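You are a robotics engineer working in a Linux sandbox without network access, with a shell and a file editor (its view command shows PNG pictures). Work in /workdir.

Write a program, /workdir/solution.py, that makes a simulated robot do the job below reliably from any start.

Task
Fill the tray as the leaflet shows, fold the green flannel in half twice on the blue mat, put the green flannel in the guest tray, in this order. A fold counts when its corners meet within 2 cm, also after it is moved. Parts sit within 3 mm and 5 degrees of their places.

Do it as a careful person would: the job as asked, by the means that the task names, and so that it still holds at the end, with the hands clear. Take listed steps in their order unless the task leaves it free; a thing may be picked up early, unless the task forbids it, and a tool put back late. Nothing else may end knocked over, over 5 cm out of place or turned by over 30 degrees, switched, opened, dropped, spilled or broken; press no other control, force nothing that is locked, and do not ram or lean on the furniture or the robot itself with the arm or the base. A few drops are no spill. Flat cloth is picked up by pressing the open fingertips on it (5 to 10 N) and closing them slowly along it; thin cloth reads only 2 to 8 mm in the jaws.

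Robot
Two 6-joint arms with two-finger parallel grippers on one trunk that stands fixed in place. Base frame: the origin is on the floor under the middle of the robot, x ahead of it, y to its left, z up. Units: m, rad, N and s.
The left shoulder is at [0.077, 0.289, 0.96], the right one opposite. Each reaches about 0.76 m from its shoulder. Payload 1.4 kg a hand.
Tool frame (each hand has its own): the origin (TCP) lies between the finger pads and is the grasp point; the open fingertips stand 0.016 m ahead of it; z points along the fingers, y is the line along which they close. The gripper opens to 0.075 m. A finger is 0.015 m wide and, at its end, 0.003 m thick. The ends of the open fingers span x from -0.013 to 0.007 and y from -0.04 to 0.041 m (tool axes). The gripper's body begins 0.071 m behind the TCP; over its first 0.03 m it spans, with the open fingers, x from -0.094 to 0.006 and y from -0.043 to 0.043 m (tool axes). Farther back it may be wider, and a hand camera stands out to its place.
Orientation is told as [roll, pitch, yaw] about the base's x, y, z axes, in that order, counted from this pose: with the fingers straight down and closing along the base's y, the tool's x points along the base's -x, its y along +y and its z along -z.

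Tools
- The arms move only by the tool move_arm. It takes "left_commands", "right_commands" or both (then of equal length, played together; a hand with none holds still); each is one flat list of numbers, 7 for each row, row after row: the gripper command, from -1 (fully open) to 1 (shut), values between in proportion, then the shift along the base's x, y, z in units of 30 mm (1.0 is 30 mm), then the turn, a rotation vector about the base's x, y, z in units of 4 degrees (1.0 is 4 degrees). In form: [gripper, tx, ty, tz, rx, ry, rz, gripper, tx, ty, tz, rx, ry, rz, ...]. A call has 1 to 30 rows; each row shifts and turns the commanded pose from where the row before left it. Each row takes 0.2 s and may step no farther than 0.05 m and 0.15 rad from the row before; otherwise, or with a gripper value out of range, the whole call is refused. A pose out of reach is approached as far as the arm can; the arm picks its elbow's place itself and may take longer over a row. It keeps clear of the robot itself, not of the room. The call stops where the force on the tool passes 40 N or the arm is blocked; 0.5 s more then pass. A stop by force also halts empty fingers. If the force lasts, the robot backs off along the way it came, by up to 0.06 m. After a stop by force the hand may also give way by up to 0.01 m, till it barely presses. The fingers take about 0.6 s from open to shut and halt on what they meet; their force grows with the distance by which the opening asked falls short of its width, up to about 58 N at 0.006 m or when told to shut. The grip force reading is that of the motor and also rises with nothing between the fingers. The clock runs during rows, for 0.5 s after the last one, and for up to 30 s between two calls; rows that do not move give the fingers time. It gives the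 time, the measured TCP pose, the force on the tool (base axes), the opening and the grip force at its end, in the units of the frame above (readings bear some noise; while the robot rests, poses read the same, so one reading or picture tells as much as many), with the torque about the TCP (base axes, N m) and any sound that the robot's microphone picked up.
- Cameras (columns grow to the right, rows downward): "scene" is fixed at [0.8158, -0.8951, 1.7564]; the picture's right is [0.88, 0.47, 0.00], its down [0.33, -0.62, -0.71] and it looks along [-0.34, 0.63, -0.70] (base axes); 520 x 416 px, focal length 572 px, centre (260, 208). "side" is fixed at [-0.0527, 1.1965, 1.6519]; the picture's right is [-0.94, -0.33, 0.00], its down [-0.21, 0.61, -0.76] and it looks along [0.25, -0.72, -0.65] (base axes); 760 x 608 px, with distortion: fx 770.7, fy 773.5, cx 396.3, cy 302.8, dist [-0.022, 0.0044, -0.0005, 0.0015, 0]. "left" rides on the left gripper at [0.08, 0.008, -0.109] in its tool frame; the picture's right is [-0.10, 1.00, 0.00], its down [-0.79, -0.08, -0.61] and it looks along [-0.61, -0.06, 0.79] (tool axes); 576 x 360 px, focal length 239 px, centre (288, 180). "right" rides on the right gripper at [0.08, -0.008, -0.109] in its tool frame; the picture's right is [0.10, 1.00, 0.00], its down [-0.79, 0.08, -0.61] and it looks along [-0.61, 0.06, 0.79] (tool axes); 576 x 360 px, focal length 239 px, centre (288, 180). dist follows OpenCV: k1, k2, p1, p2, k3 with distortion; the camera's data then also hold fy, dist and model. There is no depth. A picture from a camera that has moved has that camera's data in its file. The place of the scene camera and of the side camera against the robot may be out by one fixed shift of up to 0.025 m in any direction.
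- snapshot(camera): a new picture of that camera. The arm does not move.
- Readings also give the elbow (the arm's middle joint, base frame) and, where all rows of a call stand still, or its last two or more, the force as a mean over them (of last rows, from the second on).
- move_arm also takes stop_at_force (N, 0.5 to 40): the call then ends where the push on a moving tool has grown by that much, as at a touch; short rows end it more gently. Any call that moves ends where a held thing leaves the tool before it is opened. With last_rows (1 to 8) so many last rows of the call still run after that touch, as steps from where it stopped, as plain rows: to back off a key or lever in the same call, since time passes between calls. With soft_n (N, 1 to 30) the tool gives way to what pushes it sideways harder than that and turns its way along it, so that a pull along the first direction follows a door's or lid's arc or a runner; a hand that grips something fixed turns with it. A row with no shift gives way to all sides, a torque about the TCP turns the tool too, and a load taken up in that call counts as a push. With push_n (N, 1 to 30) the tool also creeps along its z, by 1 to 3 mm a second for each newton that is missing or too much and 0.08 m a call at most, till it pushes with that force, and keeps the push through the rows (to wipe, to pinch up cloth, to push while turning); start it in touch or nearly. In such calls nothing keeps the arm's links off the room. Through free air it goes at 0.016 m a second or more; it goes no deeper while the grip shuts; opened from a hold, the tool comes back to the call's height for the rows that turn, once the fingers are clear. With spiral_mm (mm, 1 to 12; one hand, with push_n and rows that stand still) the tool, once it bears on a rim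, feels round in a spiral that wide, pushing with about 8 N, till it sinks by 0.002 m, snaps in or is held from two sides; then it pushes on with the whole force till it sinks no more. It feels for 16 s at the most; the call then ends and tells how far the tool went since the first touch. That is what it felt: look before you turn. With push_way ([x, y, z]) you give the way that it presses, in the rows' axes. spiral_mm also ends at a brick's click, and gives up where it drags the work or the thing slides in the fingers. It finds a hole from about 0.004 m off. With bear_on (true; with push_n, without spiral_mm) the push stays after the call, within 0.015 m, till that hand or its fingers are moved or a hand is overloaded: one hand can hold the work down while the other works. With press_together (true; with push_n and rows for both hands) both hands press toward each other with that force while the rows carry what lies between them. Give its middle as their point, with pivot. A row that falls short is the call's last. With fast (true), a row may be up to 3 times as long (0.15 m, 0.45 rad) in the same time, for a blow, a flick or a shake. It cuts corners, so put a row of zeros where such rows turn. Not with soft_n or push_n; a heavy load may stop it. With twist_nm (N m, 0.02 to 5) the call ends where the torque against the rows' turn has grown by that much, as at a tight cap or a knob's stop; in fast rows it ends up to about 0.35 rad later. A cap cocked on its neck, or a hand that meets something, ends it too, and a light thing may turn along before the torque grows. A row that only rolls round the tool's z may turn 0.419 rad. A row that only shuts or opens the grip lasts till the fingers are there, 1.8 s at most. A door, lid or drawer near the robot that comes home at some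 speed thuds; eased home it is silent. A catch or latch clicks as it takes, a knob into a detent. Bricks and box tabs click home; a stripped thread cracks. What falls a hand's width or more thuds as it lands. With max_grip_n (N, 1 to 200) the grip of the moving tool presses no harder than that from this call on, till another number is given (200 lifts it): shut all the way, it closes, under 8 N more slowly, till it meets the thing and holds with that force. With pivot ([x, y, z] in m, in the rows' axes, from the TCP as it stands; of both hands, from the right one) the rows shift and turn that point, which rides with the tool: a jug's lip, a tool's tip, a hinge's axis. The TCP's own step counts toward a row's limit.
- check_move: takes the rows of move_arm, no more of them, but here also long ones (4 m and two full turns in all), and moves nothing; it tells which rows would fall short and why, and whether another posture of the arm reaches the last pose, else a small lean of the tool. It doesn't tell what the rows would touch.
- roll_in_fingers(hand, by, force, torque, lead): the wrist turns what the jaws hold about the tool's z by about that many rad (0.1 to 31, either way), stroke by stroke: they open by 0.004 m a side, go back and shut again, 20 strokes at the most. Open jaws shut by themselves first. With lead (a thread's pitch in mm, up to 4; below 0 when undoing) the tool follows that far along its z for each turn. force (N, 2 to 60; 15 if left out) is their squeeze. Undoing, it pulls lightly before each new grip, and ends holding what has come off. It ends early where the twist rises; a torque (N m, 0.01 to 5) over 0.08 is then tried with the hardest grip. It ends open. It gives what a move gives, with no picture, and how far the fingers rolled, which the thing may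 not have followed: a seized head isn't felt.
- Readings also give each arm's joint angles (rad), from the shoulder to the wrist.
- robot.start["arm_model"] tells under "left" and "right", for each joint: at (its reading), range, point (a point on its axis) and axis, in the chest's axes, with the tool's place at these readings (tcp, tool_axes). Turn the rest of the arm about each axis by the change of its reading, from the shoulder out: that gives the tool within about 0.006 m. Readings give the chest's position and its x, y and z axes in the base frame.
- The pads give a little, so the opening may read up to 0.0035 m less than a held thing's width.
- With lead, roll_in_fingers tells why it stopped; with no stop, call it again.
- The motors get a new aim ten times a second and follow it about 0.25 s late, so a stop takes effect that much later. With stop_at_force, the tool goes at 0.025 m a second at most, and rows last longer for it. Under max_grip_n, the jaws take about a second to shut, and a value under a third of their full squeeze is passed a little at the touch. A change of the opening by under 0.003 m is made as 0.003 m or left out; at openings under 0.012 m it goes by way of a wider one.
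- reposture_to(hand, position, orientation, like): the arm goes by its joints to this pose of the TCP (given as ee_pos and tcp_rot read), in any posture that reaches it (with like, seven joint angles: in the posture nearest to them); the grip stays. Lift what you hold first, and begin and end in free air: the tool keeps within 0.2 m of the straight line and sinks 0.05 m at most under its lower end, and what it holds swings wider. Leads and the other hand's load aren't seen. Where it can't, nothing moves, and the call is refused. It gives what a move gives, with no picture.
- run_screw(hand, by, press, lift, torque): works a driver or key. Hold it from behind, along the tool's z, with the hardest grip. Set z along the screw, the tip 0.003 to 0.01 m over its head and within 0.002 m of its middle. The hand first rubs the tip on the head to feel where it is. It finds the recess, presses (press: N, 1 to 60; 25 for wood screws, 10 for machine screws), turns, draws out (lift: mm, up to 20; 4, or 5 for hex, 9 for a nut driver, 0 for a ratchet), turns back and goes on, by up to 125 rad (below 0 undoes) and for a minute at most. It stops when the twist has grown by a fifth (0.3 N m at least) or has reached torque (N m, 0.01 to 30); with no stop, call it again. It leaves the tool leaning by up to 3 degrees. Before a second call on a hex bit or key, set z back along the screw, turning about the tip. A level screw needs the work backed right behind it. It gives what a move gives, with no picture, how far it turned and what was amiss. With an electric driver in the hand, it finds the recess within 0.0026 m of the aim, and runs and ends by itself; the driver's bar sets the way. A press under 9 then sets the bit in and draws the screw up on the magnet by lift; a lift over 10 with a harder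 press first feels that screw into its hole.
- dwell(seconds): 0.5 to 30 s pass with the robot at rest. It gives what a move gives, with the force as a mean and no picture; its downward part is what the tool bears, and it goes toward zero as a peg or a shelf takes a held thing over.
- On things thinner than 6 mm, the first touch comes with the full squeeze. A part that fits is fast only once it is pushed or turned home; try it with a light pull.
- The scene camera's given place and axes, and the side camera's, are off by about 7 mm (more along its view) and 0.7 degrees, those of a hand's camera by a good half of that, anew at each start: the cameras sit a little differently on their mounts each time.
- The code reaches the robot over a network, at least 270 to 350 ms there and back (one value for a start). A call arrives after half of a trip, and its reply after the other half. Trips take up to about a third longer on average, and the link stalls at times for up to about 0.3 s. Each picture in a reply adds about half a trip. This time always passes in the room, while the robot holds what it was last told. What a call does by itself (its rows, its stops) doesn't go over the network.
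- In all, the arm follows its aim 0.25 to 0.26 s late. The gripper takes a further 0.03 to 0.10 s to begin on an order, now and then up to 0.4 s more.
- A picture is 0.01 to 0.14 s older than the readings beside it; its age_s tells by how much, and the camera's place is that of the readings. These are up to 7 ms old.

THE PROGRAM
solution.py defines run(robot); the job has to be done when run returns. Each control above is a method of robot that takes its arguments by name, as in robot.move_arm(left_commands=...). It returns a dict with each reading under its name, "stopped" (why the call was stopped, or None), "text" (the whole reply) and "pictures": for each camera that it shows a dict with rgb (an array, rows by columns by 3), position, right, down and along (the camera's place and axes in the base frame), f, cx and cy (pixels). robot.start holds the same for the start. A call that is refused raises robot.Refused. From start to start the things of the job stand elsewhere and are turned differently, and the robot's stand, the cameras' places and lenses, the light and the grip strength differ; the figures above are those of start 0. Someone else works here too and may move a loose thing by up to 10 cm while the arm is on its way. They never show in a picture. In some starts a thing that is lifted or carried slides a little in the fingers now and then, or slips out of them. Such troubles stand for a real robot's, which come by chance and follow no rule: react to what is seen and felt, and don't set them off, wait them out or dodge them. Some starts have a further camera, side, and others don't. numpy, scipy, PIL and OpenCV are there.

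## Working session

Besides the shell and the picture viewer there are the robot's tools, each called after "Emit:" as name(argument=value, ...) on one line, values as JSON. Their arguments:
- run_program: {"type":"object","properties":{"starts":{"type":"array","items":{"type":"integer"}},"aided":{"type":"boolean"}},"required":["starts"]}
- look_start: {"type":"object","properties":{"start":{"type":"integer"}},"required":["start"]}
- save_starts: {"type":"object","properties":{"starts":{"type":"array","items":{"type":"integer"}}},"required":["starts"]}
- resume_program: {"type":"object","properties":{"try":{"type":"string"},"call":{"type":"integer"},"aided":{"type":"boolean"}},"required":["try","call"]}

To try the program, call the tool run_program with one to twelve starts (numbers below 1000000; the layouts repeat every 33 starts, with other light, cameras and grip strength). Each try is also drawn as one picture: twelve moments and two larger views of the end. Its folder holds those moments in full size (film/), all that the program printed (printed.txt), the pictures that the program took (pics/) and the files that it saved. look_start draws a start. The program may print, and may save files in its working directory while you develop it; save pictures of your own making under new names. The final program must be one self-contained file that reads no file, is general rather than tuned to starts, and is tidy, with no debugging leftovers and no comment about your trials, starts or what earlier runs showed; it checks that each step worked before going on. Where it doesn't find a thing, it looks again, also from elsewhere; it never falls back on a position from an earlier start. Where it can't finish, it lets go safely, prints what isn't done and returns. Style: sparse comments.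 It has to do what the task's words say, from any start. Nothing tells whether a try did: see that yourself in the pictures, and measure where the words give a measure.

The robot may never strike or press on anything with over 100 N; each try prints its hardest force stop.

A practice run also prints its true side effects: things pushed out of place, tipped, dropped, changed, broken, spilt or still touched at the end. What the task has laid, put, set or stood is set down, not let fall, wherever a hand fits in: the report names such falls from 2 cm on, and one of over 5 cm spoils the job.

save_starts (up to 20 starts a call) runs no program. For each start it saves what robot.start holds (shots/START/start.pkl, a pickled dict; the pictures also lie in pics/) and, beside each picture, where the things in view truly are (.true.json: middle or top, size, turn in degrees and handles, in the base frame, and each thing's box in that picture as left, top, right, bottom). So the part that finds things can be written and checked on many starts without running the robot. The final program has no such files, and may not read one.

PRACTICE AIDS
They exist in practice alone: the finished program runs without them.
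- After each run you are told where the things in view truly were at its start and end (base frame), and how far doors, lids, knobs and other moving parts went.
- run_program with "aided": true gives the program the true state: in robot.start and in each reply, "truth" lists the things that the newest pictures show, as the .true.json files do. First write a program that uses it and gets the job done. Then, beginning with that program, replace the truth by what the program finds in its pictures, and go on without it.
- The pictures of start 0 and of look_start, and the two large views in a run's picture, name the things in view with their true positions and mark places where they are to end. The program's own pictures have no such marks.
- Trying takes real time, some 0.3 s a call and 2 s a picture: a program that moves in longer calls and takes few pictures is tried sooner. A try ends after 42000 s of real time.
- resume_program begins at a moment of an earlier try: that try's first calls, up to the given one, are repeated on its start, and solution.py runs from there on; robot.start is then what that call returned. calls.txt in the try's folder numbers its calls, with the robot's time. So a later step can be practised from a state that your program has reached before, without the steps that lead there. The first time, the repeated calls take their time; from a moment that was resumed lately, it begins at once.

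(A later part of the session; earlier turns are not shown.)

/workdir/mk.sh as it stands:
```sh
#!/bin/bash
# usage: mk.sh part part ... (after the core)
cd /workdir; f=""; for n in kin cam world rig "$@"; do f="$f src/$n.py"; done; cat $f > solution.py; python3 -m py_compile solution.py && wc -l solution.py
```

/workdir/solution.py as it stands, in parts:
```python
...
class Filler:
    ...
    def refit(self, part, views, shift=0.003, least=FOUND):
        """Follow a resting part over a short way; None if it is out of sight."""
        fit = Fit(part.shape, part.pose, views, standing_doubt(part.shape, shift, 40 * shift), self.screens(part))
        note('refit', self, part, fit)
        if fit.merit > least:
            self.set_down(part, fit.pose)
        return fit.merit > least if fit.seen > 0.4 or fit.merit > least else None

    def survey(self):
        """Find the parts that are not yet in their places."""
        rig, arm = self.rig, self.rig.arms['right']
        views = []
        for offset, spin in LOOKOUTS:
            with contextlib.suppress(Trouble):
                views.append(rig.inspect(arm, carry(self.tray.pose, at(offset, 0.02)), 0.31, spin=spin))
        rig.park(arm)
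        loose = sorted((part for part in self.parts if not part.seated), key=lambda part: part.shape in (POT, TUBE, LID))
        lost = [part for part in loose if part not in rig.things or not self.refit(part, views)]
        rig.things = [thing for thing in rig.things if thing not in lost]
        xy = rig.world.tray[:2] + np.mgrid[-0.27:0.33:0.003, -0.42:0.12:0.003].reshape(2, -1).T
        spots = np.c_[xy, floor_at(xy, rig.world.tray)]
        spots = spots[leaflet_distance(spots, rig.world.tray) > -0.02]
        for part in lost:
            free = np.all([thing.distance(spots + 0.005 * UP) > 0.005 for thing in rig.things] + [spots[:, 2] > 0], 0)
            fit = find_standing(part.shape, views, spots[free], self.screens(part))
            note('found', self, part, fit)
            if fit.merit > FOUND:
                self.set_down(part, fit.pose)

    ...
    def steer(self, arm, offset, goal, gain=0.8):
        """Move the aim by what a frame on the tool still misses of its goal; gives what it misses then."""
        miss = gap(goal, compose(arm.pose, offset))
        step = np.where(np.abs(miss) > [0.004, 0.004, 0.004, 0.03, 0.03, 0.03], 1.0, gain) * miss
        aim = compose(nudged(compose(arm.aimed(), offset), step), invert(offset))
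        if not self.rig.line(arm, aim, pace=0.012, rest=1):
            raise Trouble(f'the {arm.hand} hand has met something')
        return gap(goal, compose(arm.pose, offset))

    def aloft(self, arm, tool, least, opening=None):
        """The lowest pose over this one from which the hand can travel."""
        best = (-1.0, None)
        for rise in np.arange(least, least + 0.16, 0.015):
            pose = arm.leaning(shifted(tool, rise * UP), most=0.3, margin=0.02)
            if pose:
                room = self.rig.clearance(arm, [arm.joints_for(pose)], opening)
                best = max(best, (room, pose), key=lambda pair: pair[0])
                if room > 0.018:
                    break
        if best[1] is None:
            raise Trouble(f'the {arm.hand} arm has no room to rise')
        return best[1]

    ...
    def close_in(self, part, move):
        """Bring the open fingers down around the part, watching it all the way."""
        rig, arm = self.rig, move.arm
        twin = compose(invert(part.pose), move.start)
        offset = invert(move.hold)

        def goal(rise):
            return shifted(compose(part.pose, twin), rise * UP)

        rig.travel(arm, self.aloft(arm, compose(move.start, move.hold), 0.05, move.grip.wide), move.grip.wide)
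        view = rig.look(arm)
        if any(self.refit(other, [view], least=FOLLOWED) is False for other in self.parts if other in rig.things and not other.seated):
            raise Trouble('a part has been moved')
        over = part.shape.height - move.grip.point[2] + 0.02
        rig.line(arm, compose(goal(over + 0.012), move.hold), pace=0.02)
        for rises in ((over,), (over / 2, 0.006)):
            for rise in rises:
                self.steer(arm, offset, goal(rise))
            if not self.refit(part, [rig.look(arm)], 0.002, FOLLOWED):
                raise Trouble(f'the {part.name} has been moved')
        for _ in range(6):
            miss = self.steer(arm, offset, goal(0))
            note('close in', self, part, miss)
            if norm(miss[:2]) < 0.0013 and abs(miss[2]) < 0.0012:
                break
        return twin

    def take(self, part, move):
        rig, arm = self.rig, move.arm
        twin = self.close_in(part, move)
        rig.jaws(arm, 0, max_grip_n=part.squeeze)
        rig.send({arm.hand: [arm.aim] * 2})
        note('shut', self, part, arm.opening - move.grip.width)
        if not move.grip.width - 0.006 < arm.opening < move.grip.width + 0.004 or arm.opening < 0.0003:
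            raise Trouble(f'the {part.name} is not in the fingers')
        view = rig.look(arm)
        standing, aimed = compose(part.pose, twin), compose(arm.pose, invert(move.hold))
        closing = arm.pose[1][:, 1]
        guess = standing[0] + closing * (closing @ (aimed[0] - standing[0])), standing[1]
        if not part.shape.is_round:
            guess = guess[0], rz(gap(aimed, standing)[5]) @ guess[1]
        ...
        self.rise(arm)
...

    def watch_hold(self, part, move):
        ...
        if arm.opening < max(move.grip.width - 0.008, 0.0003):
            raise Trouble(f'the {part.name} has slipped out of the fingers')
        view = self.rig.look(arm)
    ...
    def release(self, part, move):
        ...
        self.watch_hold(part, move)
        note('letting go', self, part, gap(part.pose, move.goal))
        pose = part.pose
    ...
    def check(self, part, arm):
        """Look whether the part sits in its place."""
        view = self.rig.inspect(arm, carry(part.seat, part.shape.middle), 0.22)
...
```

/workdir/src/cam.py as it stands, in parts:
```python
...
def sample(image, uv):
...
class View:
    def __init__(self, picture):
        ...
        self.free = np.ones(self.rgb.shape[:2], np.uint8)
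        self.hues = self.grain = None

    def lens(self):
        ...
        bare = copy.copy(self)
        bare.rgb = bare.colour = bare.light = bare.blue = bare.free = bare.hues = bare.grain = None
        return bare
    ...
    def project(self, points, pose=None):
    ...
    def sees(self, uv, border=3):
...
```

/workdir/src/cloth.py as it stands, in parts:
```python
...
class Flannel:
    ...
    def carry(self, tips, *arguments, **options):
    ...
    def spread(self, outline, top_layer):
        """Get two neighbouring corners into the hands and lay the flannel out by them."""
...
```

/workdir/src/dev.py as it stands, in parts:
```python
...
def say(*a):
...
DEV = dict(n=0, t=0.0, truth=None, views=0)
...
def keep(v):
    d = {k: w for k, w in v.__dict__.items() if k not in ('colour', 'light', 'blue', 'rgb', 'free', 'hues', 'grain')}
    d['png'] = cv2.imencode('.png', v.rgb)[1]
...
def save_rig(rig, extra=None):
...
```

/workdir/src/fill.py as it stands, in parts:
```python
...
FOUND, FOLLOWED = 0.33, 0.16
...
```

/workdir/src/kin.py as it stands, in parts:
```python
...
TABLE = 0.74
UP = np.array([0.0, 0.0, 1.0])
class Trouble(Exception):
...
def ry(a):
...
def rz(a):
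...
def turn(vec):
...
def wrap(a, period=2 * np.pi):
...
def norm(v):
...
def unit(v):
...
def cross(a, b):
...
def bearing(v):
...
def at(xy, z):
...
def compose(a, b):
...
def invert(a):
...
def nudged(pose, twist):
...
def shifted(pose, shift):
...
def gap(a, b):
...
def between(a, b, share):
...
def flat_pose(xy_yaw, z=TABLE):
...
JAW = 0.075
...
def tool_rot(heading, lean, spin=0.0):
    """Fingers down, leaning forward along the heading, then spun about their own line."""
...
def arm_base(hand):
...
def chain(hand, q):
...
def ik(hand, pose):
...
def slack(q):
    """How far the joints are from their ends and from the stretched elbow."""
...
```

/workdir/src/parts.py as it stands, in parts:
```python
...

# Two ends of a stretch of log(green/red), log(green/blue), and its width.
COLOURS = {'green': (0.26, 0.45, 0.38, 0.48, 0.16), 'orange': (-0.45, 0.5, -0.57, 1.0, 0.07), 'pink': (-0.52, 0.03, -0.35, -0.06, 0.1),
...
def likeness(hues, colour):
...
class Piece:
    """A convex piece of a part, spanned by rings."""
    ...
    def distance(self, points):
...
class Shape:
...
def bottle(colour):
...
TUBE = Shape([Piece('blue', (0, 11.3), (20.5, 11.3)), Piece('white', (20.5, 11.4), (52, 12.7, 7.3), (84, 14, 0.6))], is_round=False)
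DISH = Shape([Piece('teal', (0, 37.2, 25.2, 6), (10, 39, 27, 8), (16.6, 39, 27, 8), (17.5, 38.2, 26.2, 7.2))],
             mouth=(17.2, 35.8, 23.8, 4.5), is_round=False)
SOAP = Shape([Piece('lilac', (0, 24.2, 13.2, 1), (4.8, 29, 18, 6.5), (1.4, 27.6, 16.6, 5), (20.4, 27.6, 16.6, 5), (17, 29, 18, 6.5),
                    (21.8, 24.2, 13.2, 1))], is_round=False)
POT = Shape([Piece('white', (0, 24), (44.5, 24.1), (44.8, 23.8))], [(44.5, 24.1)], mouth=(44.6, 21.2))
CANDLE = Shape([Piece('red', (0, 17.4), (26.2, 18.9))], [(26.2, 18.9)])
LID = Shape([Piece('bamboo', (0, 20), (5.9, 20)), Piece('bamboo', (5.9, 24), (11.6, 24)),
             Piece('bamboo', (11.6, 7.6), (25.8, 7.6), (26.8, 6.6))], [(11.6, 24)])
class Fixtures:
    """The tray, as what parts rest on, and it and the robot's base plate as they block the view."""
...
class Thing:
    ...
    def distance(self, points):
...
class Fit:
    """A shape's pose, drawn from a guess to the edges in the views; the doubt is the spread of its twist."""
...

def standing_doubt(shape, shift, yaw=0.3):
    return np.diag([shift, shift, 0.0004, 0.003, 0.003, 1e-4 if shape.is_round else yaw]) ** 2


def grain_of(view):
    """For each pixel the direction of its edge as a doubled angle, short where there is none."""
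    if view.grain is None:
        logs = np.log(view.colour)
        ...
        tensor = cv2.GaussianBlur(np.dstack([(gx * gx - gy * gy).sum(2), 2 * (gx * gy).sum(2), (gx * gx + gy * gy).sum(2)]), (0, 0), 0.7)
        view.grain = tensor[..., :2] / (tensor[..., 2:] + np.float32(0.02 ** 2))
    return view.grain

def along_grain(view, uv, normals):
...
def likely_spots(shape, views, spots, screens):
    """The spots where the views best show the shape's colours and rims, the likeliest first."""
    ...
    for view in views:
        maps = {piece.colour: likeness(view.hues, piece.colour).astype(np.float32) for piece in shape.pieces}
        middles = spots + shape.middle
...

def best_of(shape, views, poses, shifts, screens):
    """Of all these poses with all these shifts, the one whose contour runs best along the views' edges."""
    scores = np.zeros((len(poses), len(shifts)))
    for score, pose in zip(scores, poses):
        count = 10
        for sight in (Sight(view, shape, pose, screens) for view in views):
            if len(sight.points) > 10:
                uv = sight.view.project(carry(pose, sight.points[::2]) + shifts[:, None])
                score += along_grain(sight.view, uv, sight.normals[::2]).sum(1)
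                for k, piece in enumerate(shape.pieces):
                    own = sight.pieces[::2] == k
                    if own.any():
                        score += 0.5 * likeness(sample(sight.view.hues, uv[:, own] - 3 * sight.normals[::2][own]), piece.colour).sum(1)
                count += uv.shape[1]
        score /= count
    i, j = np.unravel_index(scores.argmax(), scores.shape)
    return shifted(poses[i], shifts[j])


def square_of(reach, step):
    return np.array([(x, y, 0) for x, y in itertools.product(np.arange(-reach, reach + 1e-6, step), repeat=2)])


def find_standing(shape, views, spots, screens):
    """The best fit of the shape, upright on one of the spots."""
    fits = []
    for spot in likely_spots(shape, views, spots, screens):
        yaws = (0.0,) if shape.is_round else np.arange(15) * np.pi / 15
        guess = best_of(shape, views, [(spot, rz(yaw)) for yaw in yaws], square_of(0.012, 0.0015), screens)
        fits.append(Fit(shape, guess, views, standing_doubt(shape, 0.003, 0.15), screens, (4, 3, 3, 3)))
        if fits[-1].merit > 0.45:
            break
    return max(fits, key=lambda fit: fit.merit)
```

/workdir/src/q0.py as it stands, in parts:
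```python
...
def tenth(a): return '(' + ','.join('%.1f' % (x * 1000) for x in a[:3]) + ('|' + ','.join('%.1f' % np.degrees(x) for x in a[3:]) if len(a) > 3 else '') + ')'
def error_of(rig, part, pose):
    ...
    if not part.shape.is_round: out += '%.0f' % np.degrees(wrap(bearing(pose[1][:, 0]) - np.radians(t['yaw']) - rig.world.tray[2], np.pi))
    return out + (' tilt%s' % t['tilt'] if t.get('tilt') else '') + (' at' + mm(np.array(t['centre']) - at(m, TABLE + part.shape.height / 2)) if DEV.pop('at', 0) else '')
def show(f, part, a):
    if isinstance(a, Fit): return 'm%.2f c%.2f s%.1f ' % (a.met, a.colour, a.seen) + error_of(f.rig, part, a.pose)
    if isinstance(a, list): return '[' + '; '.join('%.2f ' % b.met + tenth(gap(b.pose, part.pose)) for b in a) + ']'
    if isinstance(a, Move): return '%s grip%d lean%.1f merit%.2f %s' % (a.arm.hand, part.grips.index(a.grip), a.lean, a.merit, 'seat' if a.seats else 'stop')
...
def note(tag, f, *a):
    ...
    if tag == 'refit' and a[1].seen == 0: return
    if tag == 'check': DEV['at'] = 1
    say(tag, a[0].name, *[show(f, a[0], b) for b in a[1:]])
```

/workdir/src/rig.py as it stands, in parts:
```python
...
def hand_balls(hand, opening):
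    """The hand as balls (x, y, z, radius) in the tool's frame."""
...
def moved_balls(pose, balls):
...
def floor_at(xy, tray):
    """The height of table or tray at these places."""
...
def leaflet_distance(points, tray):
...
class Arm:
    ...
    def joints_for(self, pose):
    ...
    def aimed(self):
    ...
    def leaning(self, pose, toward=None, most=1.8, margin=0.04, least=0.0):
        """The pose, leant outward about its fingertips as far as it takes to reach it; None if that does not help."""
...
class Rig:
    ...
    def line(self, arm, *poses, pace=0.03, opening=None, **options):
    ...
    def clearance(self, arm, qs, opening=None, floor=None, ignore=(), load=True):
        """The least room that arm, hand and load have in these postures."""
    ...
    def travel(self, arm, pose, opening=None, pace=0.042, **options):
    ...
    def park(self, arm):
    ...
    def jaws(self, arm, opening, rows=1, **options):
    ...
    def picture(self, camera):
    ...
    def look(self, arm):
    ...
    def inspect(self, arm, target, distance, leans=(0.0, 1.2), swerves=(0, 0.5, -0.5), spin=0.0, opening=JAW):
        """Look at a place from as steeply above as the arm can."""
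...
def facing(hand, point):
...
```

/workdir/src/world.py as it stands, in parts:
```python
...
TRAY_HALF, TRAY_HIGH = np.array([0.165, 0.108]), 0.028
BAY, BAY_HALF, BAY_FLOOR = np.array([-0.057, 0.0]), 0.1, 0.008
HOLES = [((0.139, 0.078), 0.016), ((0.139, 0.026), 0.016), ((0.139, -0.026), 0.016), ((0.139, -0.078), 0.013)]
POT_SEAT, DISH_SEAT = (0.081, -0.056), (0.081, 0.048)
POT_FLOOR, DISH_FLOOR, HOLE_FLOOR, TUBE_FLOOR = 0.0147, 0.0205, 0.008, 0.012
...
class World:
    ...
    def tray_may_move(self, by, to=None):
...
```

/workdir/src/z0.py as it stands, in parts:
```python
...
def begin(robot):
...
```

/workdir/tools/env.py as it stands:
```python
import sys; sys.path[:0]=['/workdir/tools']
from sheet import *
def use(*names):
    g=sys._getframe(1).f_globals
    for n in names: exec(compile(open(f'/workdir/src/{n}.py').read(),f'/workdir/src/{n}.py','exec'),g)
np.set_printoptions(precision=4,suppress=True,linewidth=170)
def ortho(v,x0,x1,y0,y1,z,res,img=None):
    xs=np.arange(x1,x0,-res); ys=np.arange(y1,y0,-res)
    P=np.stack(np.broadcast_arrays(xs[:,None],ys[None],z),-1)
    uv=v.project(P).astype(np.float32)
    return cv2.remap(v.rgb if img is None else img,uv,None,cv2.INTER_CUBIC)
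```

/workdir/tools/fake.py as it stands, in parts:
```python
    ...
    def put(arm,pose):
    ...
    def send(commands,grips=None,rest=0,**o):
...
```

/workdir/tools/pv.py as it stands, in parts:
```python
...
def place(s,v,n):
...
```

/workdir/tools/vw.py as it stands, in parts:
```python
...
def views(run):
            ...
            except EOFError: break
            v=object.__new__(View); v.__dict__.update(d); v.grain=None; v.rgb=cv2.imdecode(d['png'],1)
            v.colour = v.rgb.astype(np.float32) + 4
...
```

```bash
cd /workdir; cp -r src src_v2; python3 - <<'E'
s=open('src/parts.py').read()
s=s.replace('''def standing_doubt(shape, shift, yaw=0.3):
    return np.diag([shift, shift, 0.0004, 0.003, 0.003, 1e-4 if shape.is_round else yaw]) ** 2
''','''def tilt_of(pose):
    return np.arccos(min(1.0, pose[1][2, 2]))


def resting_doubt(shape, pose, shift, yaw):
    return np.diag([shift, shift, 0.0004, 0.003, 0.003, 1e-4 if shape.is_round and tilt_of(pose) < 0.05 else yaw]) ** 2


def free_doubt(shape, pose, shift, swing):
    """The doubt of a part that may be shifted, and swung about its middle, in any way."""
    axes = pose[1].T * [[swing], [swing], [1e-4 if shape.is_round else swing]]
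    twists = np.vstack([np.eye(3, 6) * shift, np.c_[cross(axes, -pose[1] @ shape.middle), axes]])
    return twists.T @ twists
''')
a=s.index('def best_of(')
s=s[:a]+'''def best_of(shape, views, poses, shifts, screens):
    """These poses, each shifted so that its contour runs best along the views' edges, the best first."""
    scores = np.zeros((len(poses), len(shifts)))
    for score, pose in zip(scores, poses):
        count = 10
        for sight in (Sight(view, shape, pose, screens) for view in views):
            if len(sight.points) > 10:
                every = max(2, len(sight.points) // 50)
                normals = sight.normals[::every]
                uv = sight.view.project(carry(pose, sight.points[::every]) + shifts[:, None])
                score += along_grain(sight.view, uv, normals).sum(1)
                for k, piece in enumerate(shape.pieces):
                    own = sight.pieces[::every] == k
                    if own.any():
                        score += 0.5 * sample(sight.view.likeness(piece.colour), uv[:, own] - 3 * normals[own]).sum(1)
                count += uv.shape[1]
        score /= count
    return [shifted(poses[k], shifts[scores[k].argmax()]) for k in np.argsort(-scores.max(1))]


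def square_of(reach, step):
    return np.array([(x, y, 0) for x, y in itertools.product(np.arange(-reach, reach + 1e-6, step), repeat=2)])


def resting(shape, spot, R):
    """The pose with this attitude whose middle is over the spot and whose lowest point is level with it."""
    return at(spot[:2] - (R @ shape.middle)[:2], spot[2] - (shape.points @ R[2]).min()), R


def standing_fits(shape, views, spots, screens):
    for spot in likely_spots(shape, views, spots, screens):
        yaws = (0.0,) if shape.is_round else np.arange(15) * np.pi / 15
        guess = best_of(shape, views, [(spot, rz(yaw)) for yaw in yaws], square_of(0.012, 0.0015), screens)[0]
        yield Fit(shape, guess, views, resting_doubt(shape, guess, 0.003, 0.15), screens, (4, 3, 3, 3))


def fallen_fits(shape, views, spots, screens):
    lump = Shape([Piece(shape.pieces[0].colour, (4, 8), (22, 8))])
    tilts, rolls = np.radians([20, 50, 75, 90, 100, 130]), (0.0, np.pi / 2)[:2 - shape.is_round]
    attitudes = [rz(yaw) @ ry(tilt) @ rz(roll) for yaw in np.arange(30) * np.pi / 15 for tilt in tilts for roll in rolls]
    for spot in likely_spots(lump, views, spots, screens):
        near = sorted(views, key=lambda view: norm(view.pose[0] - spot) + (not view.sees(view.project(spot + 0.015 * UP), 20)))[:3]
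        for guess in best_of(shape, near, [resting(shape, spot, R) for R in attitudes], square_of(0.008 + shape.height / 3, 0.002), screens)[:4]:
            yield Fit(shape, guess, views, free_doubt(shape, guess, 0.004, 0.15), screens, (6, 5, 4, 3, 3))


def first_sure(fits):
    """The first fit that leaves no doubt, or else the best."""
    best = None
    for fit in fits:
        best = fit if best is None or fit.merit > best.merit else best
        if best.merit > SURE:
            break
    return best
'''
s=s.replace('''# Two ends of a stretch''','''SURE, FOUND, FOLLOWED = 0.5, 0.38, 0.16

# Two ends of a stretch''')
s=s.replace("sight.view.likeness(piece.colour)","likeness_map(sight.view, piece.colour)")
s=s.replace("maps = {piece.colour: likeness(view.hues, piece.colour).astype(np.float32) for piece in shape.pieces}","maps = {piece.colour: likeness_map(view, piece.colour) for piece in shape.pieces}")
s=s.replace('''def grain_of(view):
    """For each pixel the direction of its edge as a doubled angle, short where there is none."""
    if view.grain is None:''','''def likeness_map(view, colour):
    if colour not in view.maps:
        view.maps[colour] = likeness(view.hues, colour).astype(np.float32)
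    return view.maps[colour]


def grain_of(view):
    """For each pixel the direction of its edge as a doubled angle, short where there is none."""
    if 'grain' not in view.maps:''')
s=s.replace("view.grain = tensor","view.maps['grain'] = tensor").replace("return view.grain","return view.maps['grain']")
open('src/parts.py','w').write(s)
s=open('src/cam.py').read()
s=s.replace("self.hues = self.grain = None","self.hues, self.maps = None, {}").replace("bare.hues = bare.grain = None","bare.hues = bare.maps = None")
open('src/cam.py','w').write(s)
s=open('src/dev.py').read().replace("'grain')","'maps')"); open('src/dev.py','w').write(s)
s=open('tools/vw.py').read().replace("v.grain=None","v.maps={}"); open('tools/vw.py','w').write(s)
E
grep -n "grain\b" src/outline.py src/cloth.py
cat > src/plan.py <<'E'


# ---------------------------------------------------------------- choosing grips

PAD = 0.008


class Grip:
    """A way to hold a part: the pads' point on it (mm), the hand's heading, the width, and how far to open to let go."""

    def __init__(self, point, heading, width, play=10, cost=0.0, seats=True):
        self.point, self.heading, self.width, self.play = np.array(point) / 1000, heading, width / 1000, play / 1000
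        self.cost, self.seats = cost, seats
        self.wide = min(self.width + 0.018, JAW)

    def hold(self, lean):
        """The tool's pose in the part's frame."""
        R = tool_rot(self.heading, lean)
        return self.point - PAD * R[:, 2], R


class Part(Thing):
    """A thing with its place on its host: the point in the host's frame, and how deep it is sunk there."""

    def __init__(self, name, shape, grips, squeeze, host, place, sunk):
        super().__init__(name, shape)
        self.grips, self.squeeze, self.host, self.place, self.sunk = grips, squeeze, host, np.array(place), sunk
        self.seated, self.placings, self.yaw_doubt = False, 0, 0.1

    @property
    def seat(self):
        return compose(self.host.pose, (self.place, rz(np.pi / 2 * isinstance(self.host, Fixtures))))

    @property
    def top(self):
        return carry(self.pose, self.shape.points)[:, 2].max()

    def copies(self, pose):
        """The poses that look the same."""
        count = 24 if self.shape.is_round else 2
        return [(pose[0], pose[1] @ rz(2 * np.pi * k / count)) for k in range(count)]


def kit(tray):
    """The parts in the leaflet's order."""
    square = np.pi / 2
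    by_body = [Grip((0, 0, 49), 0, 29.8), Grip((0, 0, 76), 0, 20.6, cost=0.3)]
    parts = [Part(f'{colour} bottle', bottle(colour), by_body, 25, tray, at(hole, HOLE_FLOOR), TRAY_HIGH - HOLE_FLOOR)
             for colour, (hole, _) in zip(('green', 'orange', 'pink'), HOLES)]
    grips = [Grip((0, 0, 56), square, 24.5), Grip((0, 0, 52), 0, 16), Grip((0, 0, 15), square, 22.6, cost=0.1, seats=False)]
    tube = Part('toothpaste', TUBE, grips, 20, tray, at(HOLES[3][0], TUBE_FLOOR), TRAY_HIGH - TUBE_FLOOR)
    pot = Part('pot', POT, [Grip((0, 0, 34), 0, 48)], 25, tray, at(POT_SEAT, POT_FLOOR), TRAY_HIGH - POT_FLOOR)
    grips = [Grip((0, 0, 16), 0, 54, 7, seats=False), Grip((37.5, 0, 19.6), square, 3, 11, 0.2), Grip((-37.5, 0, 19.6), square, 3, 11, 0.2),
             Grip((0, 25.5, 19.6), 0, 3, 11, 0.2), Grip((0, -25.5, 19.6), 0, 3, 11, 0.2)]
    dish = Part('dish', DISH, grips, 40, tray, at(DISH_SEAT, DISH_FLOOR), TRAY_HIGH - DISH_FLOOR)
    candle = Part('candle', CANDLE, [Grip((0, 0, 27), 0, 37.6)], 15, pot, (0, 0, 0.005), 0.04)
    grips = [Grip((0, 0, 18), square, 58, 8), Grip((0, 0, 18), 0, 36, 8, 0.1), Grip((0, 0, 24), square, 58, 8, 0.4), Grip((0, 0, 24), 0, 36, 8, 0.4)]
    soap = Part('soap', SOAP, grips, 15, dish, (0, 0, 0.0045), 0.013)
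    lid = Part('lid', LID, [Grip((0, 0, 24), 0, 15.2)], 20, pot, (0, 0, 0.0389), 0.0059)
    return parts + [tube, pot, dish, candle, soap, lid]


def has_fallen(pose):
    return tilt_of(pose) > 0.55


def tipped(shape, pose, spin):
    """The pose, tipped by a rotation vector over its lowest edge."""
    offsets = shape.points @ pose[1].T
    edge = offsets[(offsets @ turn(spin)[2]).argmin()]
    return pose[0] + edge - turn(spin) @ edge, turn(spin) @ pose[1]


class Move:
    """One lift: which arm holds the part how, the copies of its pose at both ends, and how well that suits."""

    def __init__(self, arm, grip, lean, start, goal, merit, seats):
        self.arm, self.grip, self.lean, self.hold = arm, grip, lean, grip.hold(lean)
        self.start, self.goal, self.merit, self.seats = start, goal, merit, seats
        self.rest = goal


class Planner:
    def __init__(self, rig, part):
        self.rig, self.part = rig, part
        leans = range(-22, 24) if has_fallen(part.pose) else range(-6, 12)
        self.ways = list(itertools.product(rig.arms.values(), part.grips, np.array(leans) / 10))
        self.known = {}

    def ease(self, arm, tool, opening, taking):
        """From 0 to 1: how freely the hand can come straight down to this pose."""
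        rig, part = self.rig, self.part
        if slack(ik(arm.hand, tool)) < -0.15:
            return 0.0
        qs = [arm.joints_for(shifted(tool, z * UP)) for z in (0, 0.007, 0.03, 0.06)]
        loose = min(min(map(slack, qs[:3])) - 0.04, slack(qs[3]) - 0.01) / 0.1
        if loose <= 0 or rig.clearance(arm, qs[:1], opening, TABLE, (part, part.host), False) < 0.002:
            return 0.0
        if taking and rig.clearance(arm, qs[:1], opening, TABLE, (part,), False) < 0:
            return 0.0
        room = (rig.clearance(arm, qs[1:], opening, TABLE, (part, part.host), False) - 0.002) / 0.009
        return max(0.0, min(loose, room, 1.0))

    def choices(self, way, pose):
        """The pose's copies with the most that each could be worth, the best first."""
        key = way, pose[0].tobytes(), pose[1].tobytes()
        if key not in self.known:
            arm, grip, lean = way
            hold, choices = grip.hold(lean), [(0.0, None)]
            for copy_ in self.part.copies(pose):
                p, R = compose(copy_, hold)
                twist, slant = abs(wrap(bearing(R[:, 1]) - np.pi / 2 - facing(arm.hand, p))), np.arctan2(-R[2, 0], -R[2, 2])
                if twist < 2.2 and abs(R[2, 1]) < 0.45 and -0.95 < slant < 1.4:
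                    choices.append(((1 - 0.1 * twist - abs(R[2, 1])) * (1 - grip.cost - 0.3 * abs(slant - 0.3)), copy_))
            self.known[key] = sorted(choices, key=lambda choice: -choice[0])
        return self.known[key]

    def best_copy(self, way, pose, taking):
        key = way, pose[0].tobytes(), pose[1].tobytes(), taking
        if key not in self.known:
            arm, grip, lean = way
            best = 0.0, None
            for most, copy_ in self.choices(way, pose):
                if most > best[0]:
                    ease = self.ease(arm, compose(copy_, grip.hold(lean)), grip.wide if taking else grip.width + grip.play, taking)
                    best = max(best, (most * ease, copy_), key=lambda pair: pair[0])
            self.known[key] = best
        return self.known[key]

    def move(self, start, goal, seats, least=0.0):
        """The best single lift between two poses, if it is better than that. A squat part may be left to tip upright."""
        best = None
        may_tip = has_fallen(start) and not has_fallen(goal) and self.part.shape.height < 0.05
        for way in sorted(self.ways, key=lambda way: -self.choices(way, start)[0][0]):
            arm, grip, lean = way
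            for spared in np.sign(lean) * np.array([0.0, 0.2, 0.4] if may_tip else [0.0]):
                eased = arm, grip, lean - spared
                if seats and not grip.seats or self.choices(way, start)[0][0] <= least or self.choices(eased, goal)[0][0] <= least:
                    continue
                ease, first = self.best_copy(way, start, True)
                other, last = self.best_copy(eased, goal, False) if ease > least else (0.0, None)
                if min(ease, other) * (1 - abs(spared)) > least:
                    least = min(ease, other) * (1 - abs(spared))
                    best = Move(*way, first, last, least, seats)
                    best.goal = tipped(self.part.shape, last, spared * compose(last, best.hold)[1][:, 1])
        return best

    def stops(self, attitude):
        """Poses in the tray's bay where the part can be set down to be taken anew."""
        shape, tray = self.part.shape, flat_pose(self.rig.world.tray)
        yaws = np.arange(12) * np.pi / 6 if attitude[2, 2] < 1 else np.arange(1 if shape.is_round else 8) * np.pi / 8
        for offset, yaw in itertools.product(((0.02, 0), (0.045, 0.04), (0.045, -0.04), (-0.03, 0)), yaws):
            stop = resting(shape, carry(tray, at(BAY + offset, BAY_FLOOR)), rz(yaw) @ attitude)
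            outline = carry(stop, shape.points[::3])
            if all(thing.distance(outline).min() > 0.02 for thing in self.rig.things if thing is not self.part):
                yield stop

    def to_bay(self, start, least=0.0):
        best = None
        for stop in self.stops(np.eye(3)):
            best = self.move(start, stop, False, best.merit + 0.02 if best else least) or best
        return best

    def onward(self, start, least=0.0):
        """The lift to the seat; for a fallen part, the one that stands it up."""
        return self.to_bay(start, least) if has_fallen(start) else self.move(start, self.part.seat, True, least)

    def first_move(self, wary=True):
        """That lift, or else one to a stop from where it goes better."""
        start = self.part.pose
        best = self.onward(start)
        if best and (best.merit > (0.15 if has_fallen(start) else 0.35) or not wary):
            return best
        least = 1.6 * best.merit if best else 0.0
        for stop in self.stops(start[1] if has_fallen(start) else np.eye(3)):
            there = self.move(start, stop, False, least)
            onward = there and self.onward(stop, least)
            if onward:
                best, least = there, min(there.merit, onward.merit) + 0.02
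        return best
E
cd tools; python3 g1.py 0 2 31 5
```

```text
0 [0.45 0.  ] 1s gre:r0/0.8=84 ora:r0/0.7=85 pin:r0/0.6=88 too:r0/0.7=84 pot:r0/0.3=95 dis:l2/0.3=65 can:r0/0.3=95 soa:r0/0.6=84 lid:r0/0.4=96
2 [ 0.4  -0.05] 2s gre:r0/0.5=93 ora:r0/0.4=91 pin:r0/0.3=95 too:r0/0.3=92 pot:r0/0.3=95 dis:r3/0.1=63 can:r0/0.5=91 soa:r0/0.2=50 lid:r0/0.3=99
31 [0.45 0.1 ] 3s gre:l0/1.0=46 ora:l0/0.6=88 pin:r0/0.8=84 too:l1/0.9=32>l0/0.6=81 pot:l0/0.5=93 dis:l2/0.3=66 can:r0/0.5=93 soa:r0/0.3=92>l0/0.3=94 lid:l0/0.4=96
5 [0.5  0.05] 2s gre:l0/0.8=84 ora:r0/1.0=56 pin:r0/0.8=84 too:r0/0.8=77 pot:r0/0.6=89 dis:l2/0.4=61 can:r0/0.6=90 soa:l0/0.7=80 lid:r0/0.6=90
```

```bash
cd /workdir; cat > src/fill.py <<'E'


# ---------------------------------------------------------------- filling the tray

ABOVE_PARTS = TABLE + 0.085
# Where to look for parts: the hand, the place relative to the tray, the hand's spin.
LOOKOUTS = (('right', (-0.14, -0.19), 0), ('right', (-0.15, -0.33), 0), ('right', (-0.02, -0.23), 0), ('right', (0.06, -0.2), 1),
            ('right', (0.06, -0.25), -1), ('right', (0.21, -0.2), 0))
ELSEWHERE = (('right', (-0.16, -0.27), 1), ('right', (-0.16, -0.27), -1), ('right', (0.02, -0.34), 0), ('right', (0.2, -0.32), 0),
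             ('right', (0.1, -0.12), 0), ('right', (-0.08, -0.05), 0), ('left', (-0.1, -0.05), 0), ('left', (0.08, -0.05), 0),
             ('left', (0.2, 0.06), 0), ('left', (-0.05, 0.18), 0))


class Filler:
    def __init__(self, rig):
        self.rig = rig
        self.tray = Fixtures(rig.world)
        self.parts = kit(self.tray)

    # ---- finding

    def screens(self, part):
        return [self.tray] + [thing for thing in self.rig.things if thing is not part]

    def set_down(self, part, pose):
        on_tray = floor_at(pose[0][:2], self.rig.world.tray) > TABLE
        part.put(pose, self.tray if on_tray else None)
        if part not in self.rig.things:
            self.rig.things.append(part)

    def accept(self, part, fit):
        self.set_down(part, fit.pose)
        part.yaw_doubt = np.hypot(np.sqrt(fit.spread[5, 5]), 0.005)

    def forget(self, part):
        part.base, part.seated = None, False
        self.rig.things = [thing for thing in self.rig.things if thing is not part]

    def refit(self, part, views, shift=0.003, least=FOUND):
        """Follow a resting part over a short way; None if it is out of sight."""
        fit = Fit(part.shape, part.pose, views, resting_doubt(part.shape, part.pose, shift, part.yaw_doubt), self.screens(part))
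        note('refit', self, part, fit)
        if fit.merit > least:
            self.accept(part, fit)
        return fit.merit > least if fit.seen > 0.4 or fit.merit > least else None

    def examine(self, target, first=None):
        """Close views of a place from two sides."""
        rig, views = self.rig, []
        for arm in sorted(rig.arms.values(), key=lambda arm: (arm is not first, norm(target - arm_base(arm.hand)))):
            for side in (1, -1):
                for swerve, distance in itertools.product((0.8, 0.55, 0.3, 0.1), (0.19, 0.23, 0.28, 0.34)):
                    with contextlib.suppress(Trouble):
                        views.append(rig.inspect(arm, target, distance, (0.1, 0.85), (side * swerve,)))
                        break
            rig.park(arm)
            if len(views) > 1:
                break
        return views

    def survey(self, lookouts=LOOKOUTS):
        """Find the parts that are not yet in their places."""
        rig, views = self.rig, []
        for hand, places in itertools.groupby(lookouts, key=lambda lookout: lookout[0]):
            for _, offset, spin in places:
                with contextlib.suppress(Trouble):
                    views.append(rig.inspect(rig.arms[hand], carry(self.tray.pose, at(offset, 0.02)), 0.31, spin=spin))
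            rig.park(rig.arms[hand])
        loose = sorted((part for part in self.parts if not part.seated), key=lambda part: part.shape in (POT, TUBE, LID))
        for part in loose:
            if part in rig.things and self.refit(part, views) is False:
                self.forget(part)
        for search in (self.glance_for, self.search_for):
            for part in loose:
                if part not in rig.things:
                    search(part, views)

    def free_spots(self):
        rig = self.rig
        xy = rig.world.tray[:2] + np.mgrid[-0.27:0.33:0.003, -0.42:0.27:0.003].reshape(2, -1).T
        spots = np.c_[xy, floor_at(xy, rig.world.tray)]
        rooms = [thing.distance(spots + 0.005 * UP) - 0.005 for thing in rig.things] + [leaflet_distance(spots, rig.world.tray) + 0.02]
        return spots[np.min(rooms, 0) > 0]

    def glance_for(self, part, views):
        fit = first_sure(standing_fits(part.shape, views, self.free_spots(), self.screens(part)))
        note('found', self, part, fit)
        if fit.merit > SURE:
            self.accept(part, fit)

    def search_for(self, part, views):
        """Look for a part in any attitude, and take a closer look at what seems to be it."""
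        shape, spots, screens = part.shape, self.free_spots(), self.screens(part)
        seats = [shifted(part.seat, rise * UP) for rise in (0, 0.007)] if part.host is self.tray or part.host.seated else []
        for closer in range(3):
            by_seat = (Fit(shape, seat, views, free_doubt(shape, seat, 0.005, 0.2), screens, (9, 7, 5, 4, 3, 3)) for seat in seats)
            fit = first_sure(itertools.chain(standing_fits(shape, views, spots, screens), by_seat, fallen_fits(shape, views, spots, screens)))
            note('searched', self, part, fit)
            if closer and fit.merit > FOUND:
                return self.accept(part, fit)
            if closer == 2 or fit.merit < 0.08:
                return None
            views = views + self.examine(carry(fit.pose, shape.middle))

    # ---- moving

    def steer(self, arm, offset, goal, gain=0.8):
        """Move the aim by what a frame on the tool still misses of its goal; gives what it misses then."""
        miss = gap(goal, compose(arm.pose, offset))
        step = np.where(np.abs(miss) > [0.004, 0.004, 0.004, 0.03, 0.03, 0.03], 1.0, gain) * miss
        aim = compose(nudged(compose(arm.aimed(), offset), step), invert(offset))
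        if not self.rig.line(arm, aim, pace=0.012, rest=1):
            raise Trouble(f'the {arm.hand} hand was stopped')
        return gap(goal, compose(arm.pose, offset))

    def aloft(self, arm, tool, least, opening=None):
        """The lowest pose over this one from which the hand can travel."""
        best = (-1.0, None)
        for rise in np.arange(least, least + 0.16, 0.015):
            pose = arm.leaning(shifted(tool, rise * UP), most=0.3, margin=0.02)
            if pose:
                room = self.rig.clearance(arm, [arm.joints_for(pose)], opening)
                best = max(best, (room, pose), key=lambda pair: pair[0])
                if room > 0.018:
                    break
        if best[1] is None:
            raise Trouble(f'the {arm.hand} arm has no room to rise')
        return best[1]

    def rise(self, arm, least=0.02):
        tool = arm.pose
        self.rig.line(arm, shifted(tool, least * UP), self.aloft(arm, tool, least + 0.01), pace=0.018)

    def close_in(self, part, move):
        """Bring the open fingers down around the part, watching it all the way."""
        rig, arm = self.rig, move.arm
        twin, offset = compose(invert(part.pose), move.start), invert(move.hold)
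        closing = move.start[1] @ move.hold[1][:, 1]
        upward = unit(UP - closing * closing[2])

        def goal(rise):
            return shifted(compose(part.pose, twin), rise * upward)

        rig.travel(arm, self.aloft(arm, compose(move.start, move.hold), 0.05, move.grip.wide), move.grip.wide)
        view = rig.look(arm)
        if any(self.refit(other, [view], least=FOLLOWED) is False for other in self.parts if other in rig.things and not other.seated):
            raise Trouble('a part has been moved')
        over = part.top - carry(move.start, move.grip.point)[2] + 0.02
        rig.line(arm, compose(goal(over + 0.012), move.hold), pace=0.02)
        for rises in ((over,), (over / 2, 0.006)):
            for rise in rises:
                self.steer(arm, offset, goal(rise))
            if not self.refit(part, [rig.look(arm)], 0.002, FOLLOWED):
                raise Trouble(f'the {part.name} has been moved')
        for _ in range(7):
            miss = self.steer(arm, offset, goal(0))
            note('close in', self, part, miss)
            if norm(miss[:2]) < 0.0013 and abs(miss[2]) < 0.0012:
                break
        if norm(miss[:3]) > 0.005:
            raise Trouble(f'the fingers do not get around the {part.name}')
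        return compose(part.pose, twin)

    def take(self, part, move):
        rig, arm, shape = self.rig, move.arm, part.shape
        move.start = start = self.close_in(part, move)
        rig.jaws(arm, 0, max_grip_n=part.squeeze)
        rig.send({arm.hand: [arm.aim] * 2})
        note('shut', self, part, arm.opening - move.grip.width)
        if not max(move.grip.width - 0.007, 0.0003) < arm.opening < move.grip.width + 0.004:
            raise Trouble(f'the {part.name} is not in the fingers')
        view = rig.look(arm)
        pad, closing = carry(start, move.grip.point), arm.pose[1][:, 1]
        spin = rz(gap(arm.pose, compose(start, move.hold))[5] * (has_fallen(start) or not shape.is_round))
        guess = pad + closing * (closing @ (arm.pose[0] - pad)) + spin @ (start[0] - pad), spin @ start[1]
        fit = Fit(shape, guess, [view], resting_doubt(shape, guess, 0.001, 0.015), self.screens(part), (4, 3, 2, 2))
        note('gripped', self, part, fit)
        part.put(fit.pose if fit.merit > FOLLOWED else guess, arm)
        rig.lowest = TABLE
        self.note_load(part, arm)
        self.rise(arm, 0.02 + part.sunk * (norm(start[0] - part.seat[0]) < 0.02 if part.host is self.tray else 0))
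        self.watch_hold(part, move)

    def note_load(self, part, arm):
        outline = carry(part.local, np.vstack([part.shape.points[::5], part.shape.points[::5] * [1, 1, 0.5]]))
        arm.load = np.c_[outline, np.zeros(len(outline))]

    def holds(self, move):
        return move.arm.grip > 0.99 and move.arm.opening > min(move.grip.width / 10, 0.002)

    def watch_hold(self, part, move):
        """See how the part sits in the fingers: as before, swivelled, or slid."""
        arm, shape = move.arm, part.shape
        if not self.holds(move):
            raise Trouble(f'the {part.name} has slipped out of the fingers')
        view, screens = self.rig.look(arm), self.screens(part)
        pad, closing = carry(arm.pose, PAD * UP), arm.pose[1][:, 1]
        level, sag = unit(cross(closing, UP)), 0.04 if move.grip.width < 0.006 else 0.008

        def fitted(guess, slide, pivot, rock):
            twists = [np.r_[way, 0, 0, 0] for way in (slide * UP, 0.4 * slide * level, 0.0003 * closing)]
            twists += [np.r_[cross(way, guess[0] - pad), way] for way in (pivot * closing, rock * level, 0.006 * UP)]
            return Fit(shape, guess, [view], np.transpose(twists) @ twists, screens, (9, 6, 4, 3, 2, 2)[3 * (pivot < 0.01):])

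        fits = [fitted(part.pose, *doubts) for doubts in ((0.0003, 0.006, 0.006), (0.0004, 0.08, sag), (0.005, 0.08, sag))]
        if max(fit.met for fit in fits) < 0.35:
            swung = [(pad + turn(a * closing) @ (part.pose[0] - pad), turn(a * closing) @ part.pose[1]) for a in np.arange(-0.6, 0.61, 0.05)]
            slides = np.array([a * level - b * UP for a in np.arange(-0.008, 0.0081, 0.001) for b in np.arange(0, 0.03, 0.001)])
            fits.append(fitted(best_of(shape, [view], swung, slides, screens)[0], 0.002, 0.03, sag))
        fit = fits[np.argmax([fit.met - handicap for fit, handicap in zip(fits, (0, 0.06, 0.14, 0.25))])]
        note('held', self, part, fit, fits)
        if fit.merit > FOLLOWED:
            part.put(fit.pose, arm)
            self.note_load(part, arm)

    def lower(self, part, move):
        """Bring the held part down into its place; true if it got there. Fingers stay above the rim of a pot or dish."""
        rig, arm = self.rig, move.arm
        twin, sunk = compose(invert(part.seat), move.goal) if move.seats else None, part.sunk * move.seats

        def goal(rise, aside=0):
            return shifted(compose(part.seat, twin) if move.seats else move.goal, rise * UP + aside)

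        def to(rise, aside=0):
            return self.steer(arm, part.local, goal(rise, aside))

        def settle(rises, aside=0):
            for rise in rises:
                miss = to(rise, aside)
                note('over', self, part, rise, miss)
                if rise <= rises[-1] + 0.001 and norm(miss[:2]) < 0.0006 and abs(miss[2]) < 0.003:
                    break

        rig.travel(arm, self.aloft(arm, compose(goal(0), invert(part.local)), sunk + 0.03), pace=0.025)
        self.watch_hold(part, move)
        closing = arm.pose[1][:, 1]
        for along, across_ in ((0, 0), (0, 0), (1, 0), (-1, 0), (0, 1), (0, -1)):
            aside = 0.002 * (along * cross(closing, UP) + across_ * closing)
            rig.line(arm, compose(goal(sunk + 0.028), invert(part.local)), pace=0.018)
            for rise in (0.02, 0.013):
                to(sunk + rise)
            self.watch_hold(part, move)
            fingers = moved_balls(compose(goal(0), invert(part.local)), hand_balls(arm.hand, JAW))
            short = max(0.0, goal(sunk)[0][2] - fingers[:, 2].min() + 0.001) * (move.seats and part.host is not self.tray)
            settle(sunk + np.array([0.008, 0.005, 0.003, 0.002, 0.002, 0.002]), aside)
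            for rise in np.r_[np.arange(sunk - 0.003, short + 0.002, -0.006), [short] * 4]:
                miss = to(rise, aside)
                lag = (arm.pose[0] - arm.aimed()[0])[2]
                note('in', self, part, rise, miss, lag)
                if lag > 0.02 or rise == short and miss[2] > -0.0007:
                    break
            if short and lag < 0.02:
                settle([short] * 6)
            if rise - miss[2] < max(short + 0.003, sunk - 0.005) or not move.seats:
                return True
        return False

    def release(self, part, move):
        rig, arm = self.rig, move.arm
        note('letting go', self, part, gap(part.pose, move.goal))
        rig.jaws(arm, arm.opening + move.grip.play + 0.001, 3)
        rig.send({arm.hand: [arm.aim] * 2})
        arm.load = np.zeros((0, 4))
        self.set_down(part, move.rest)
        part.yaw_doubt += 0.03
        rig.world.tray_may_move(0.0007)
        rig.lowest = ABOVE_PARTS
        self.rise(arm, max(part.top - arm.pose[0][2] + 0.025, 0.02))

    def check(self, part, arm=None):
        """Look whether the part sits in its place."""
        shape, screens = part.shape, self.screens(part)
        seat = min(part.copies(part.seat), key=lambda pose: norm(gap(pose, part.pose)))
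        views = self.examine(carry(seat, shape.middle), arm)
        home = Fit(shape, seat, views, resting_doubt(shape, seat, 0.002, 0.1), screens)
        free = Fit(shape, seat, views, free_doubt(shape, seat, 0.004, 0.12), screens, (9, 6, 4, 3, 2, 2))
        fit = free if free.met > home.met + 0.1 else home
        off = gap(fit.pose, seat)
        note('check', self, part, fit, off, [home, free])
        if fit.merit < FOLLOWED:
            self.forget(part)
            return
        self.accept(part, fit)
        leeway = (3 if shape is CANDLE else 1) * (1 + 0.15 * max(part.placings - 1, 0))
        errors = norm(off[:2]) / (0.002 if shape is SOAP else 0.003), off[2] / 0.0025, tilt_of(fit.pose) / 0.06, off[5] / 0.05 * (not shape.is_round)
        part.seated = np.abs(errors).max() < leeway
        if part.seated:
            self.set_down(part, between(seat, home.pose, 0.5))

    def put_back(self, part, move):
        """After a mishap: set down what is still held, and get the hand out of the way."""
        rig, arm = self.rig, move.arm
        if part.base is arm and self.holds(move):
            move.goal, move.rest, move.seats = move.start, move.start, False
            with contextlib.suppress(Trouble):
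                self.lower(part, move)
                self.release(part, move)
        if part.base is arm and self.holds(move):
            below = carry(part.pose, part.shape.points)
            drop = (below[:, 2] - floor_at(below[:, :2], rig.world.tray)).min()
            rig.line(arm, shifted(arm.pose, -drop * UP), pace=0.01, stop_at_force=12)
        if arm.grip > 0.99:
            rig.jaws(arm, min(arm.opening + 0.014, JAW), 3)
        if part.base is arm:
            self.forget(part)
        arm.load, rig.lowest = np.zeros((0, 4)), ABOVE_PARTS
        self.rise(arm)
        rig.park(arm)

    def shift(self, part, move):
        """Carry out one lift; true if it went as planned."""
        try:
            self.take(part, move)
            if not self.lower(part, move):
                raise Trouble(f'the {part.name} does not go in')
            self.release(part, move)
        except Trouble as trouble:
            note('trouble', self, part, trouble)
            self.put_back(part, move)
            return False
        part.placings += move.seats
        if not move.seats:
            self.rig.park(move.arm)
        return True

    def seat(self, part):
        """Get one part into its place, whatever has become of it on the way."""
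        rig, wary = self.rig, True
        for attempt in range(12):
            for lookouts in (LOOKOUTS, ELSEWHERE, LOOKOUTS + ELSEWHERE):
                if part not in rig.things:
                    self.survey(lookouts)
            if part in rig.things and part.placings == 0 and norm(part.pose[0] - part.seat[0]) < 0.012:
                self.check(part)
            if part.seated or part not in rig.things:
                break
            if part.yaw_doubt > 0.03:
                self.refit(part, self.examine(carry(part.pose, part.shape.middle)))
            fallen = has_fallen(part.pose)
            move = Planner(rig, part).first_move(wary)
            note('plan', self, part, move)
            if move is None:
                if not self.make_room(part):
                    break
            elif not self.shift(part, move):
                wary = True
                self.survey()
            elif move.seats:
                self.check(part, move.arm)
            else:
                wary = fallen
            if part.seated:
                break
        return part.seated

    def make_room(self, part):
        """Take the nearest loose neighbour to the bay."""
        loose = [thing for thing in self.rig.things if thing is not part and not thing.seated and thing.base is None]
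        for other in sorted(loose, key=lambda thing: norm(thing.pose[0] - part.pose[0]))[:3]:
            move = Planner(self.rig, other).to_bay(other.pose)
            if move and norm(other.pose[0] - part.pose[0]) < 0.15:
                if not self.shift(other, move):
                    self.survey()
                return True
        return False

    def fill(self):
        """Seat the parts in the leaflet's order; of its first four, those behind the tray go first. Gives what is left out."""
        self.rig.lowest, self.rig.heap = ABOVE_PARTS, 0.05
        self.survey()
        behind = [part for part in self.parts[:4] if part in self.rig.things and carry(invert(self.tray.pose), part.pose[0])[1] > -0.14]
        for part in behind + [part for part in self.parts if part not in behind]:
            note('next', self, part)
            if part.host is self.tray or part.host.seated:
                self.seat(part)
        return [part.name for part in self.parts if not part.seated]
E
python3 - <<'E'
s=open('/workdir/src/q0.py').read()
s=s.replace("'%.2f ' % b.met + tenth(gap(b.pose, part.pose))","'%.2f ' % b.met + tenth(gap(b.pose, part.pose))")
s=s.replace("""    if tag == 'check': DEV['at'] = 1
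""","""    if tag == 'check': DEV['at'] = 1
    if tag == 'next': save_rig(f.rig, (DEV['tray'], f))
""")
s=s.replace("return out + (' tilt%s' % t['tilt'] if t.get('tilt') else '')","return out + (' tilt%s/%.0f' % (t['tilt'], np.degrees(tilt_of(pose))) if t.get('tilt') or tilt_of(pose) > .02 else '')")
open('/workdir/src/q0.py','w').write(s)
E
cat > src/q1.py <<'E'

def run(robot):
    rig = begin(robot); f = Filler(rig)
    say('left out', f.fill())
    rig.picture('scene')
E
./mk.sh setup parts plan fill z0 q0 q1 dev; cat tools/fake.py | head -60
```

```text
2072 solution.py
"""A kinematic stand-in for the robot, for catching slips of the pen offline."""
from env import *
use("kin","cam","world","rig","setup","outline","cloth")
import traceback
def blame(rig,arm):
    hand=moved_balls(arm.pose,hand_balls(arm.hand,round(arm.opening,3))); balls=np.vstack([hand,link_balls(arm.hand,arm.q)]); p=balls[:,:3]; t=rig.world.tray
    o=next(a for a in rig.arms.values() if a is not arm)
    d=dict(tray=tray_distance(p,t),leaf=leaflet_distance(p,t),laundry=laundry_distance(p,rig.world.mat),arm=np.min([norm(p-b[:3])-b[3]-.02 for b in np.vstack([moved_balls(o.pose,BULKY_HAND),link_balls(o.hand,o.q)])],0),plate=np.r_[robot_distance(hand[:,:3]),np.ones(10)],links=np.r_[np.ones(len(hand)),norm(link_balls(arm.hand,arm.q)[:,None,:3]-link_balls(o.hand,o.q)[:,:3]).min(1)-.17+balls[-10:,3]])
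    k=min(d,key=lambda k:(d[k]-balls[:,3]).min()); return k+'#%d'%((d[k]-balls[:,3]).argmin()-len(hand))
def fake_rig(s):
    d=load(s); T=truth(s)
    class Robot:
        start=d
        class Refused(Exception): pass
    rig=Rig(Robot())
    rig.world=World(np.r_[T['guest tray']['centre'][:2],0],np.r_[T['blue mat']['top'][:2],0])
    def put(arm,pose):
        arm.aim=arm.read=pose; q=ik(arm.hand,pose)
        if q is None or slack(q)<-0.021: raise Trouble('ik')
        arm.q=q; arm.unsure=False
    rig.low=9
    def send(commands,grips=None,rest=0,**o):
        for k in range(max(map(len,commands.values()))):
            for h,ps in commands.items():
                a=rig.arms[h]; p=ps[min(k,len(ps)-1)]; g=gap(p,a.aim)
                if norm(g[:3])>.08 or norm(g[3:])>.25: raise Trouble(f'step {norm(g[:3]):.3f} {norm(g[3:]):.3f}')
                put(a,p)
            for h in commands:
                c=rig.clearance(rig.arms[h],[rig.arms[h].q],floor=0)
                if c<rig.low and tip_of(rig.arms[h].pose)[2]>.742: rig.low=c; rig.why=h[0]+':'+blame(rig,rig.arms[h])+'@'+'/'.join(f'{t.name}' for t in traceback.extract_stack() if t.filename.endswith(('cloth.py','parts.py')))+str(tip_of(rig.arms[h].pose).round(2))
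        for h,g in (grips or {}).items():
            a=rig.arms[h]; a.grip=float(np.ravel(g)[-1]); a.opening=max(0.004,JAW*(1-a.grip)/2)
        return True
    rig.send=send
    for h,a in rig.arms.items(): put(a,PARKED[h])
    return rig
```

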